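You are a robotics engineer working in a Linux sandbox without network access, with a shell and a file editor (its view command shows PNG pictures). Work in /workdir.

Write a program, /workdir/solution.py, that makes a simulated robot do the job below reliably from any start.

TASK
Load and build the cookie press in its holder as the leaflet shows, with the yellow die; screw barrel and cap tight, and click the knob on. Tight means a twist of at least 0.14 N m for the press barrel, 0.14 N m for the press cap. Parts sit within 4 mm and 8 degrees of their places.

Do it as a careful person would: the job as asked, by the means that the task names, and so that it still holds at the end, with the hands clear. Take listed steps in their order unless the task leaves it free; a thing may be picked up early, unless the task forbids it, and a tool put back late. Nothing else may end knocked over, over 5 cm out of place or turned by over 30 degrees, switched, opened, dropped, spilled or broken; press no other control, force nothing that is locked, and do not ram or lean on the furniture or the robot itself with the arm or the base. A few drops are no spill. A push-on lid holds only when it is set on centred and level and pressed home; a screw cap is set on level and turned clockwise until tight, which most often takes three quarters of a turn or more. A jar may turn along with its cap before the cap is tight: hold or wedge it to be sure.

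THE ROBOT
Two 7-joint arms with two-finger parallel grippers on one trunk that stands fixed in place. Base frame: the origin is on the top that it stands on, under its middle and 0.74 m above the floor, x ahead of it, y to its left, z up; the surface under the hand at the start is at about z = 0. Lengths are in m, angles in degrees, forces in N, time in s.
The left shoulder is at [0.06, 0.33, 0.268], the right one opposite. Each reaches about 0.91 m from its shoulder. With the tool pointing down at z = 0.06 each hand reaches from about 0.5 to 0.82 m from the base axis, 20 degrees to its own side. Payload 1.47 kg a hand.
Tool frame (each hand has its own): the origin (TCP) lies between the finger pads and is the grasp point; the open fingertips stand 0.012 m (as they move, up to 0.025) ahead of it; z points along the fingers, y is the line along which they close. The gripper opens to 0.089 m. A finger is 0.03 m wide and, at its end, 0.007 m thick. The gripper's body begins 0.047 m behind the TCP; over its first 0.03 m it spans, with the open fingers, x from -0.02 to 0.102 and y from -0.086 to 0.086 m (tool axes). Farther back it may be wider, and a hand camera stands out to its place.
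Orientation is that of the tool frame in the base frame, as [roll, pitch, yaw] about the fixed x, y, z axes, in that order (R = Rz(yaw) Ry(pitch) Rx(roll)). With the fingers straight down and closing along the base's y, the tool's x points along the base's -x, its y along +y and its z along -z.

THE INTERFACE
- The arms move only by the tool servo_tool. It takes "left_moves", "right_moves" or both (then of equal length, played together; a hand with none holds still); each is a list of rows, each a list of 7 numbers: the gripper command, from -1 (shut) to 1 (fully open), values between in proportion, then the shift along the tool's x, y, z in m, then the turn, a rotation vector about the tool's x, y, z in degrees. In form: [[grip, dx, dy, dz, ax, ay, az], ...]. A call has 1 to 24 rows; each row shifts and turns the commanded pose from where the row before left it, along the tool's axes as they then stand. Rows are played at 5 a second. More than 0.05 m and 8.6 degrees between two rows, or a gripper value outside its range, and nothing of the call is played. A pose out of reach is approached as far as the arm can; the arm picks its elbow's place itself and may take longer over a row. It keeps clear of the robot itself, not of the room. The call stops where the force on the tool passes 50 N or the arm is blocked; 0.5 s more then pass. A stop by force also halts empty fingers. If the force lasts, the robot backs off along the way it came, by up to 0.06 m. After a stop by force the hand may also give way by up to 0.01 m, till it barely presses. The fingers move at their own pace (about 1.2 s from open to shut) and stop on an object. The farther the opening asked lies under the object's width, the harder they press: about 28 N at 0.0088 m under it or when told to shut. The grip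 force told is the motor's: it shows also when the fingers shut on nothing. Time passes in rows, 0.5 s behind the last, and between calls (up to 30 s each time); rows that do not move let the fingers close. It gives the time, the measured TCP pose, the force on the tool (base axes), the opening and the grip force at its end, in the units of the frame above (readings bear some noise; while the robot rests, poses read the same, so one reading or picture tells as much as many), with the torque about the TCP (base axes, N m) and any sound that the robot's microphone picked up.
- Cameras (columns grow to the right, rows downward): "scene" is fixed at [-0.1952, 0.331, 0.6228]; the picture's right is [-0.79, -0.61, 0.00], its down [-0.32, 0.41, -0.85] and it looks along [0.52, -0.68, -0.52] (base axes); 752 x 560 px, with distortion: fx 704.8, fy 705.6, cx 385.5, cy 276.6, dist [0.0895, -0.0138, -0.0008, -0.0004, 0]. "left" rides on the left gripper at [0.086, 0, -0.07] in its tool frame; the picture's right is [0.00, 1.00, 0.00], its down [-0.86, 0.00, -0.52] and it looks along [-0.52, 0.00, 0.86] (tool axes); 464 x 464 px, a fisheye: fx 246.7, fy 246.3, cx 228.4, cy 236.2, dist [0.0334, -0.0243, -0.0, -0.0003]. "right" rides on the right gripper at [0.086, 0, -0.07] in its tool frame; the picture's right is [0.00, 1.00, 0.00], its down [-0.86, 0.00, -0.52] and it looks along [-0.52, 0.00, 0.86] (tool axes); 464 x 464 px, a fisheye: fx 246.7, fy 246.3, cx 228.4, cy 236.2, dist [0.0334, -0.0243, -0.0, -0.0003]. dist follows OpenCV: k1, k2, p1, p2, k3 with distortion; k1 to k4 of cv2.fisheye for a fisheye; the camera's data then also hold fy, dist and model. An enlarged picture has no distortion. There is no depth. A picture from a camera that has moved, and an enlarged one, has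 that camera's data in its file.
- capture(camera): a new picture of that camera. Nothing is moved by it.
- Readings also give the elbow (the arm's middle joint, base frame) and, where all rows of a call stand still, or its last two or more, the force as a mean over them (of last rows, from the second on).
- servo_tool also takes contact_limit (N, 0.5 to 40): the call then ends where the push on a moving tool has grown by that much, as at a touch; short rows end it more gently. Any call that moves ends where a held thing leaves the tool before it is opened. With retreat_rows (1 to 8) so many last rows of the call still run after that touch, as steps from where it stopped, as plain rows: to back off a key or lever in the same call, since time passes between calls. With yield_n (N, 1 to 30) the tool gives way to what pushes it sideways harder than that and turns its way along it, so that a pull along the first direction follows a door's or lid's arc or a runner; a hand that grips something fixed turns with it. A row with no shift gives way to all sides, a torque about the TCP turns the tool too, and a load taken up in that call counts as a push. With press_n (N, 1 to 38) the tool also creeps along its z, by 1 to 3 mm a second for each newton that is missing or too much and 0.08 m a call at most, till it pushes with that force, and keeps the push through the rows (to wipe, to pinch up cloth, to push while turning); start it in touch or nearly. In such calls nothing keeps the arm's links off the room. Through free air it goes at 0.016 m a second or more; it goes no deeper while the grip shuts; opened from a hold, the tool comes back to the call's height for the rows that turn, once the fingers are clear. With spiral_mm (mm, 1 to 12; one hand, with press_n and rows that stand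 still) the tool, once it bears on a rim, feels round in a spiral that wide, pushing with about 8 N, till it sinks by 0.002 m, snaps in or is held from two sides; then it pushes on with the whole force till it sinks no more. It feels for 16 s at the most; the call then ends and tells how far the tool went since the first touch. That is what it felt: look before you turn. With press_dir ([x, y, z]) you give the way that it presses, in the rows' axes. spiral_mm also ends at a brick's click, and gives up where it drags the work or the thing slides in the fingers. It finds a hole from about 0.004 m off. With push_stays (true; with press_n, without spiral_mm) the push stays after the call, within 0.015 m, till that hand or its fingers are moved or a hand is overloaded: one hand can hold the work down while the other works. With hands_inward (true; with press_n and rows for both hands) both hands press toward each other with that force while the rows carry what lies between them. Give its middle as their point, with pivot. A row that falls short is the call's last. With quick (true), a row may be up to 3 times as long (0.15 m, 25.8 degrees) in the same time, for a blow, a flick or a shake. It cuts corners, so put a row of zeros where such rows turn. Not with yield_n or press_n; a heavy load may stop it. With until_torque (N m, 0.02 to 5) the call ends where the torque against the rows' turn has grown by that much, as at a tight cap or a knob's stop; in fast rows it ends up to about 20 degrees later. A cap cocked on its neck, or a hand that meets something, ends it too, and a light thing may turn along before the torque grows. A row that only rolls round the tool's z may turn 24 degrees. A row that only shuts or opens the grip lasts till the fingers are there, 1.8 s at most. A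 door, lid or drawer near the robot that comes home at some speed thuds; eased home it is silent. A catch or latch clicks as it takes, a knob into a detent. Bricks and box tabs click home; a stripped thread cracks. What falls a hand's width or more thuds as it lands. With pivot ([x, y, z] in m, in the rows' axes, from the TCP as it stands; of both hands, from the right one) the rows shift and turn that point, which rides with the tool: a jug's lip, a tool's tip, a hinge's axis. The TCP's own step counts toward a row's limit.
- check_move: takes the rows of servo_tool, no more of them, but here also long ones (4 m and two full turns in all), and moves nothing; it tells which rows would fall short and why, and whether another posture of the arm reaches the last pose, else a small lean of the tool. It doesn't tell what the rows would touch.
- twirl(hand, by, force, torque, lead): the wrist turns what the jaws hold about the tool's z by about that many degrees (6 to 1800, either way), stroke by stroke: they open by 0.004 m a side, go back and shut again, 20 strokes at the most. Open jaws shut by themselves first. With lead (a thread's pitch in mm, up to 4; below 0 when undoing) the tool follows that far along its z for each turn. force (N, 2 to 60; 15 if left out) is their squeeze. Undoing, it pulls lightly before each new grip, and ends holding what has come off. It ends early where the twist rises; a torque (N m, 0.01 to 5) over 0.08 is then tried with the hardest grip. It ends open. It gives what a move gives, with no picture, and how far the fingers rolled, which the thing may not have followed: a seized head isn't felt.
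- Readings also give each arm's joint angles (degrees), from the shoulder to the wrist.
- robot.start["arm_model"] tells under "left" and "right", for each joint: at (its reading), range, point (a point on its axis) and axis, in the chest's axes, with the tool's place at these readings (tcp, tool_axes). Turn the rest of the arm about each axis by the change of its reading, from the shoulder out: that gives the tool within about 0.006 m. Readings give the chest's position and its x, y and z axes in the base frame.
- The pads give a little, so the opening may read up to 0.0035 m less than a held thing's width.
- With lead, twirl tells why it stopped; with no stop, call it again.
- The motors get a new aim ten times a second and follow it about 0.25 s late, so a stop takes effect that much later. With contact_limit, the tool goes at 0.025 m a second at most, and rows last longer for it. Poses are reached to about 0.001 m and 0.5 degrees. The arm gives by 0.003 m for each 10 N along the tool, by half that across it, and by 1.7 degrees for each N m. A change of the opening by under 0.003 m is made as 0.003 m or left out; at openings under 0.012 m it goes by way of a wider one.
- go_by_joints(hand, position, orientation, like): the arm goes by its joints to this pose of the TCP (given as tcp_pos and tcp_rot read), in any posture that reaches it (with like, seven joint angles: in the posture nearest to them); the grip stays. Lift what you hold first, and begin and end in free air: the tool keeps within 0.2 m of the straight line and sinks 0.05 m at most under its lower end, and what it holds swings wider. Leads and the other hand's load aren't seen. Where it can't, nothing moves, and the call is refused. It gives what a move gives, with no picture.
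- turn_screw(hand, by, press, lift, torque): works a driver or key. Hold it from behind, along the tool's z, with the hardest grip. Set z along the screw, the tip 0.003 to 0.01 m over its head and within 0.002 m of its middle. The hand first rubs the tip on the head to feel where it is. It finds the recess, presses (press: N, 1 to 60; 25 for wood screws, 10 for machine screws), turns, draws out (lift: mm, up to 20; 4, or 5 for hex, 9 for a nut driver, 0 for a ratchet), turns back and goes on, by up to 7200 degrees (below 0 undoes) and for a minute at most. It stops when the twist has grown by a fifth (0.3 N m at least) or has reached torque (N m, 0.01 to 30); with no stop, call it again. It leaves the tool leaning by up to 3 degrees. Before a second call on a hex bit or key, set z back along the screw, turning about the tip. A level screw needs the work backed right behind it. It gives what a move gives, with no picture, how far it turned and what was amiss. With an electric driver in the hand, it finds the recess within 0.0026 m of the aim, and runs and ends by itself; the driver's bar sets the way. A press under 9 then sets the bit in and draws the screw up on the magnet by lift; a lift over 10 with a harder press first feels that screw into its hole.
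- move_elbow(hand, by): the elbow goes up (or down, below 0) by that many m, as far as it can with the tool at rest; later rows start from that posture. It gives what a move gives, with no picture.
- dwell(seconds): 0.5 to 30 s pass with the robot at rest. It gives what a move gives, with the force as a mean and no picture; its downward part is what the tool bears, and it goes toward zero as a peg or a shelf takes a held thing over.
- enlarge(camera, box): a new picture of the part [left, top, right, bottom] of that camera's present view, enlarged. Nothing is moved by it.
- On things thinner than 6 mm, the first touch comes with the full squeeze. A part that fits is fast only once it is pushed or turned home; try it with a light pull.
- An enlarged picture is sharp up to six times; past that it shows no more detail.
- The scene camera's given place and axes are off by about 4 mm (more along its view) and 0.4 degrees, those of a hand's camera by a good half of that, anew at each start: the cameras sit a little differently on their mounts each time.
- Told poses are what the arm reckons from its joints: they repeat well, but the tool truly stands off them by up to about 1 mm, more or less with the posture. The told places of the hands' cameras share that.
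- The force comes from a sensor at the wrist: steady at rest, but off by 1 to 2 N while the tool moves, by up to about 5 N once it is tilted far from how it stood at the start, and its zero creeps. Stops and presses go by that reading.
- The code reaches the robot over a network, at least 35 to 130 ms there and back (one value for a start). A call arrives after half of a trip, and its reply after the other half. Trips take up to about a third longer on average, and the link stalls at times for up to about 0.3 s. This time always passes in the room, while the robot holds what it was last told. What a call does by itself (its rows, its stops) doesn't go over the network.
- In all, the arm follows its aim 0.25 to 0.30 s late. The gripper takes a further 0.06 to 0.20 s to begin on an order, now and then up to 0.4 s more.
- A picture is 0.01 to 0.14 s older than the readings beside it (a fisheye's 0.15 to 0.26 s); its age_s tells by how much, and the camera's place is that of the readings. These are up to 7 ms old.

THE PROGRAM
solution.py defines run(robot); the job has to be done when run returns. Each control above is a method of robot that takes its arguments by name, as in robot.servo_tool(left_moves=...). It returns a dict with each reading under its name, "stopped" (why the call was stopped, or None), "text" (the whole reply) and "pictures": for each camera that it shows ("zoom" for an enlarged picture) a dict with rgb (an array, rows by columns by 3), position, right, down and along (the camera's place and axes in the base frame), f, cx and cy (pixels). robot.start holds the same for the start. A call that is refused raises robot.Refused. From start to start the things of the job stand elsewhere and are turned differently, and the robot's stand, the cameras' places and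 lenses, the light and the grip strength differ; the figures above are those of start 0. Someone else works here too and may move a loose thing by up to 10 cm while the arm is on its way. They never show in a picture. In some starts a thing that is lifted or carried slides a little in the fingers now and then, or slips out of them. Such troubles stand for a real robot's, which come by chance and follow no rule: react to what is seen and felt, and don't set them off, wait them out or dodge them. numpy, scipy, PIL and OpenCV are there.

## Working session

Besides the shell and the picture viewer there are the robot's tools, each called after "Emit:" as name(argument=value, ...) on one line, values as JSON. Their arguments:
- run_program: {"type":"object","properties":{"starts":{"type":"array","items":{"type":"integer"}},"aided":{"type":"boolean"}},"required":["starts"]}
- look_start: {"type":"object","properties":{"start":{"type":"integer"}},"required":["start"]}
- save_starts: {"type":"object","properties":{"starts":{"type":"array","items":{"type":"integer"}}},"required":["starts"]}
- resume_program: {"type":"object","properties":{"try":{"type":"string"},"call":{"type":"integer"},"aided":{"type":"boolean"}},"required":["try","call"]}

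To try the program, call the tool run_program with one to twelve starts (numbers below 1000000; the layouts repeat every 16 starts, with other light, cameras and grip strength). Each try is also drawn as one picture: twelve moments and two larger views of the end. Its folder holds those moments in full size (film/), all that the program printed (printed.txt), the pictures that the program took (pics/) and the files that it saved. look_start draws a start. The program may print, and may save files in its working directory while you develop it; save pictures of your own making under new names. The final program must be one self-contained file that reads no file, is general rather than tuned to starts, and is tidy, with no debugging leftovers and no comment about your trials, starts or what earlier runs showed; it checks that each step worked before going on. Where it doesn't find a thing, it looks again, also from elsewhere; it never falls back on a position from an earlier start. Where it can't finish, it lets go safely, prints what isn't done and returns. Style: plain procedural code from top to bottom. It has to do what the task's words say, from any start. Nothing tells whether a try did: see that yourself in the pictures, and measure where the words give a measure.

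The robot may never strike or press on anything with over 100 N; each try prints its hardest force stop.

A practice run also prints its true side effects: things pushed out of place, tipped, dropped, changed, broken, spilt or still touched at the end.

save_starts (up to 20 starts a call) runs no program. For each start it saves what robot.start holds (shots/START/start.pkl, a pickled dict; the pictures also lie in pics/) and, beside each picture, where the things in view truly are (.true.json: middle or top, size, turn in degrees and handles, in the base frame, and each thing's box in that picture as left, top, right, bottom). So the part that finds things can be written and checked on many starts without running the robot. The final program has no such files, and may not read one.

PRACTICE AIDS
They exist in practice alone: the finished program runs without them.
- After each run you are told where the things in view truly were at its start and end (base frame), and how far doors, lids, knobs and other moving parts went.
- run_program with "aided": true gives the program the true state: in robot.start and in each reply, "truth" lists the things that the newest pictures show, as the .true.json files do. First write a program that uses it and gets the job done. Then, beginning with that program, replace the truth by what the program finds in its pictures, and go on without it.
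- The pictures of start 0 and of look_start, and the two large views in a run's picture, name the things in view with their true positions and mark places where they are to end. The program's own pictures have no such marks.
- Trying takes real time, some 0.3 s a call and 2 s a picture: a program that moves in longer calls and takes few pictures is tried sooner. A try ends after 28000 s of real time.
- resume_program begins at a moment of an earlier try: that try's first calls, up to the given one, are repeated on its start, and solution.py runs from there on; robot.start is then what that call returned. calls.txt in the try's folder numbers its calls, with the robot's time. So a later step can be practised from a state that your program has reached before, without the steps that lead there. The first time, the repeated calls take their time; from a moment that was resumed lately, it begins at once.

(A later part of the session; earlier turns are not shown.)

View /workdir/v/a.png

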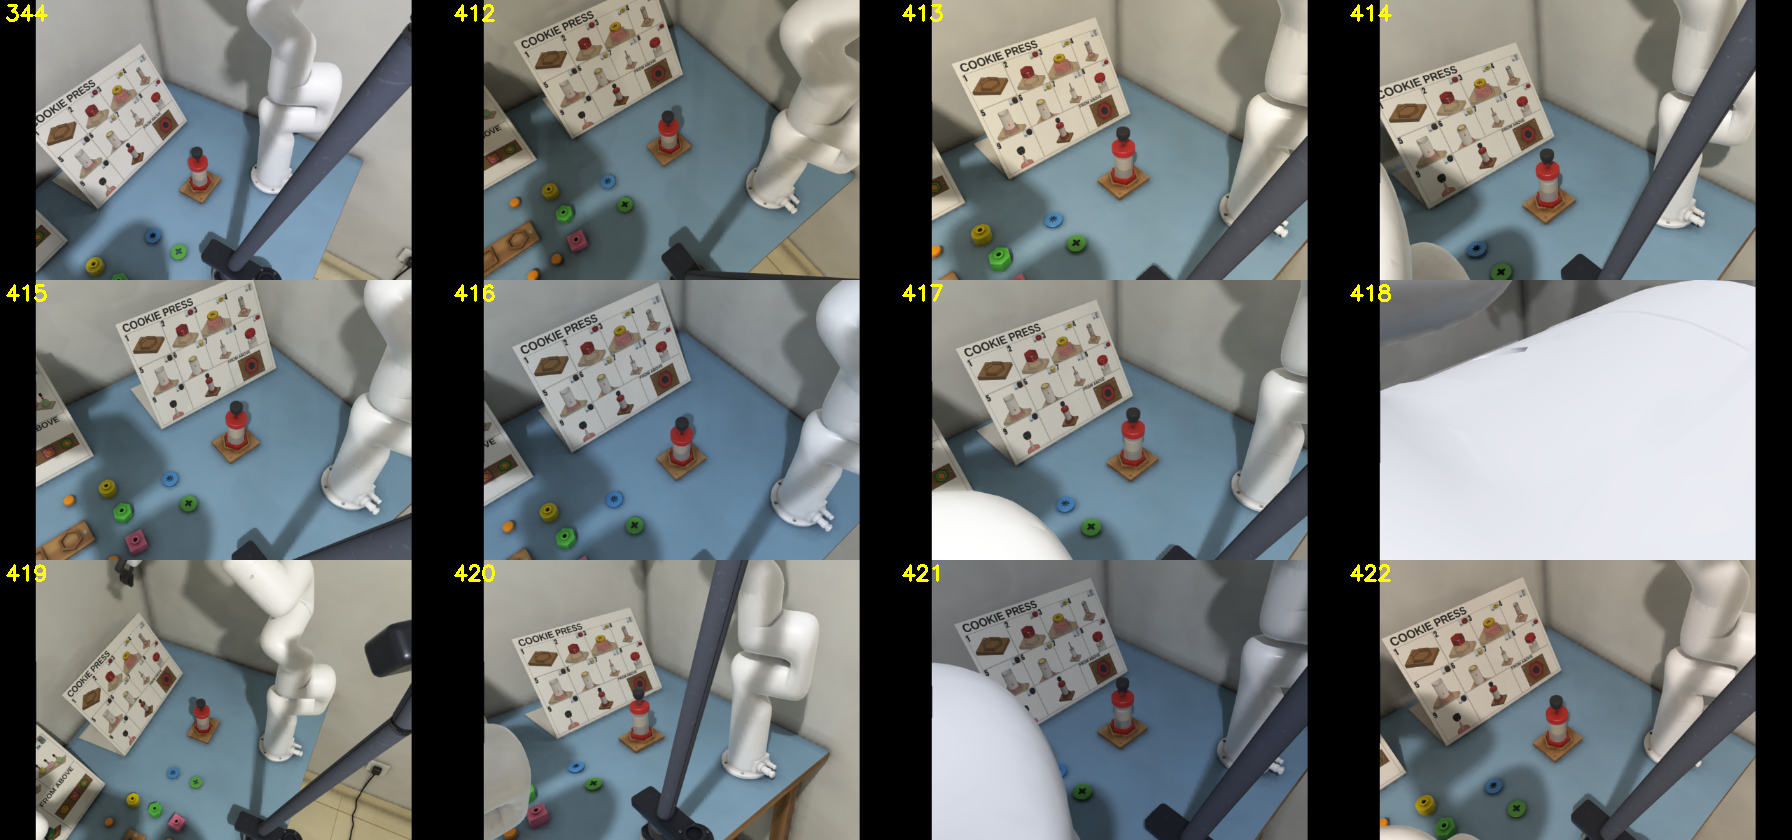

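View /workdir/runs/056_start416/film.png

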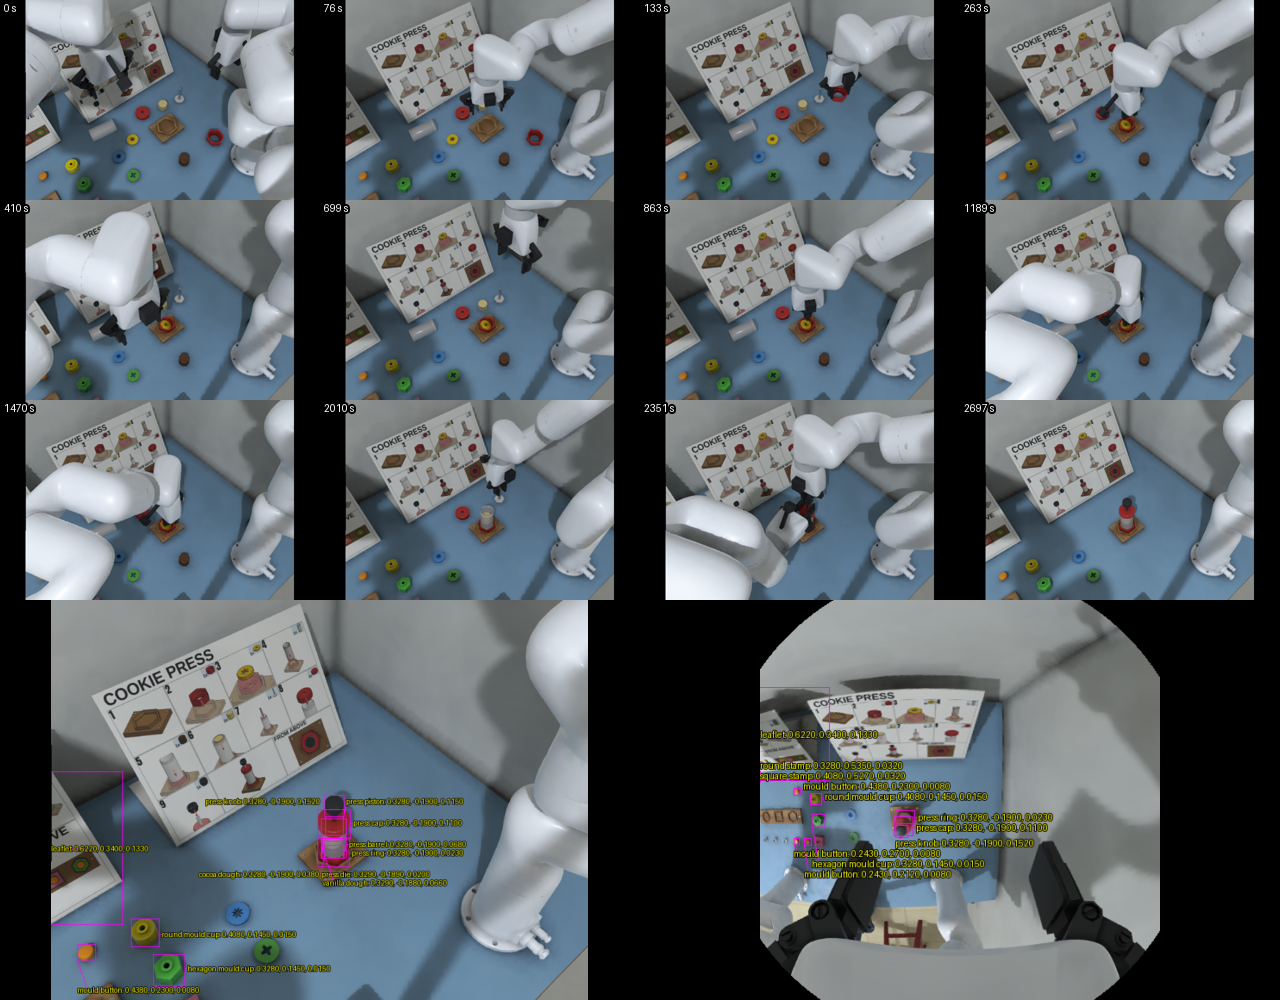

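View /workdir/runs/056_start418/film.png

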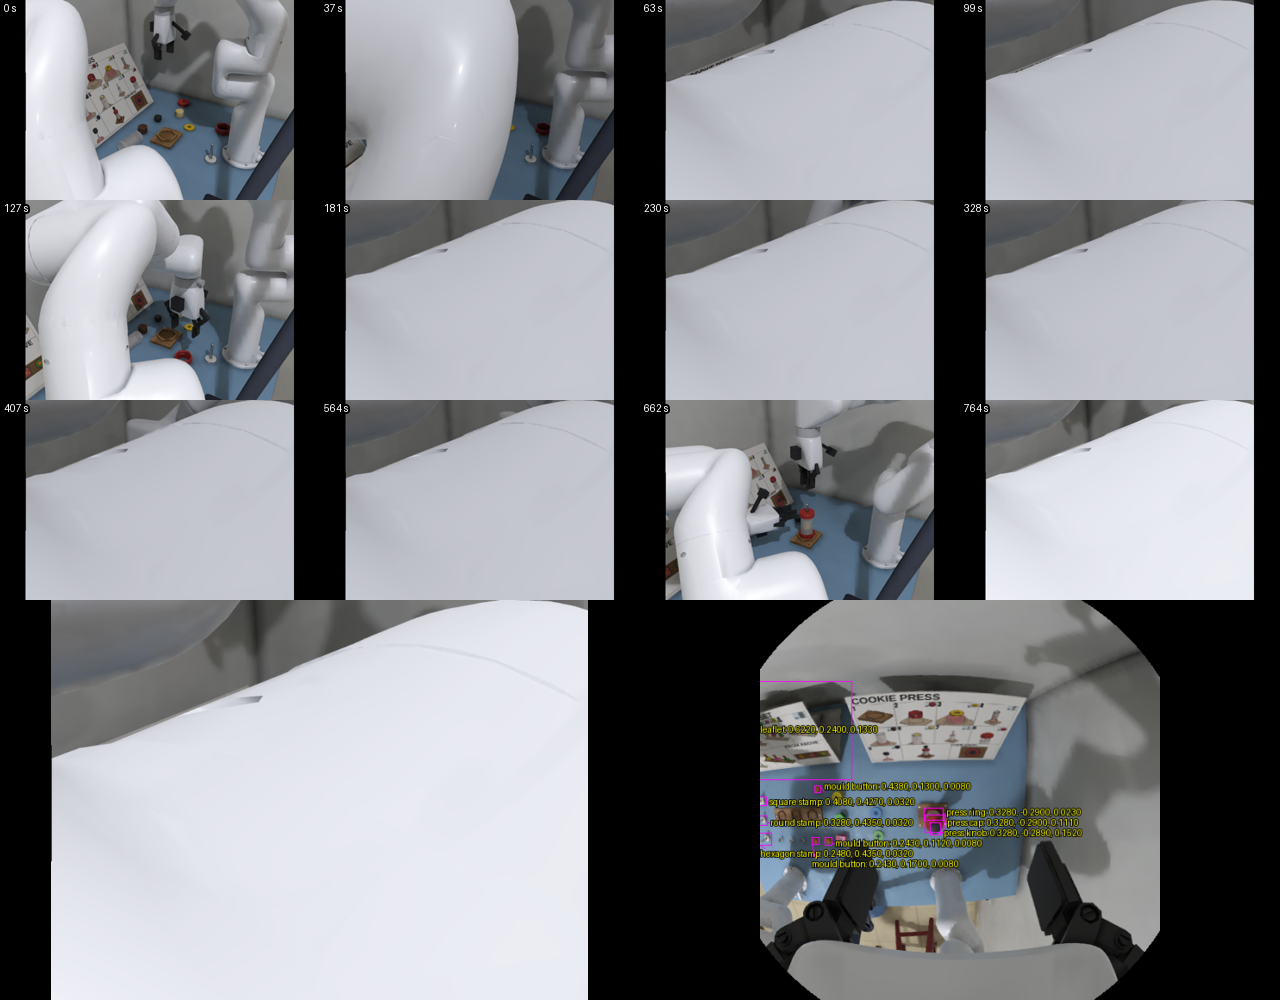

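```bash
cd /workdir && grep -n -i "debug\|pickle\|open(\|truth\|start [0-9]\|trial" solution.py; cmp solution.py runs/056_start422/solution.py && echo "solution.py is the tested file"; grep -l "slipped" runs/056_*/printed.txt; grep -l "Missed" runs/056_*/printed.txt
```

```text
solution.py is the tested file
runs/056_start414/printed.txt
runs/056_start416/printed.txt
runs/056_start419/printed.txt
runs/056_start344/printed.txt
runs/056_start415/printed.txt
runs/056_start422/printed.txt
```

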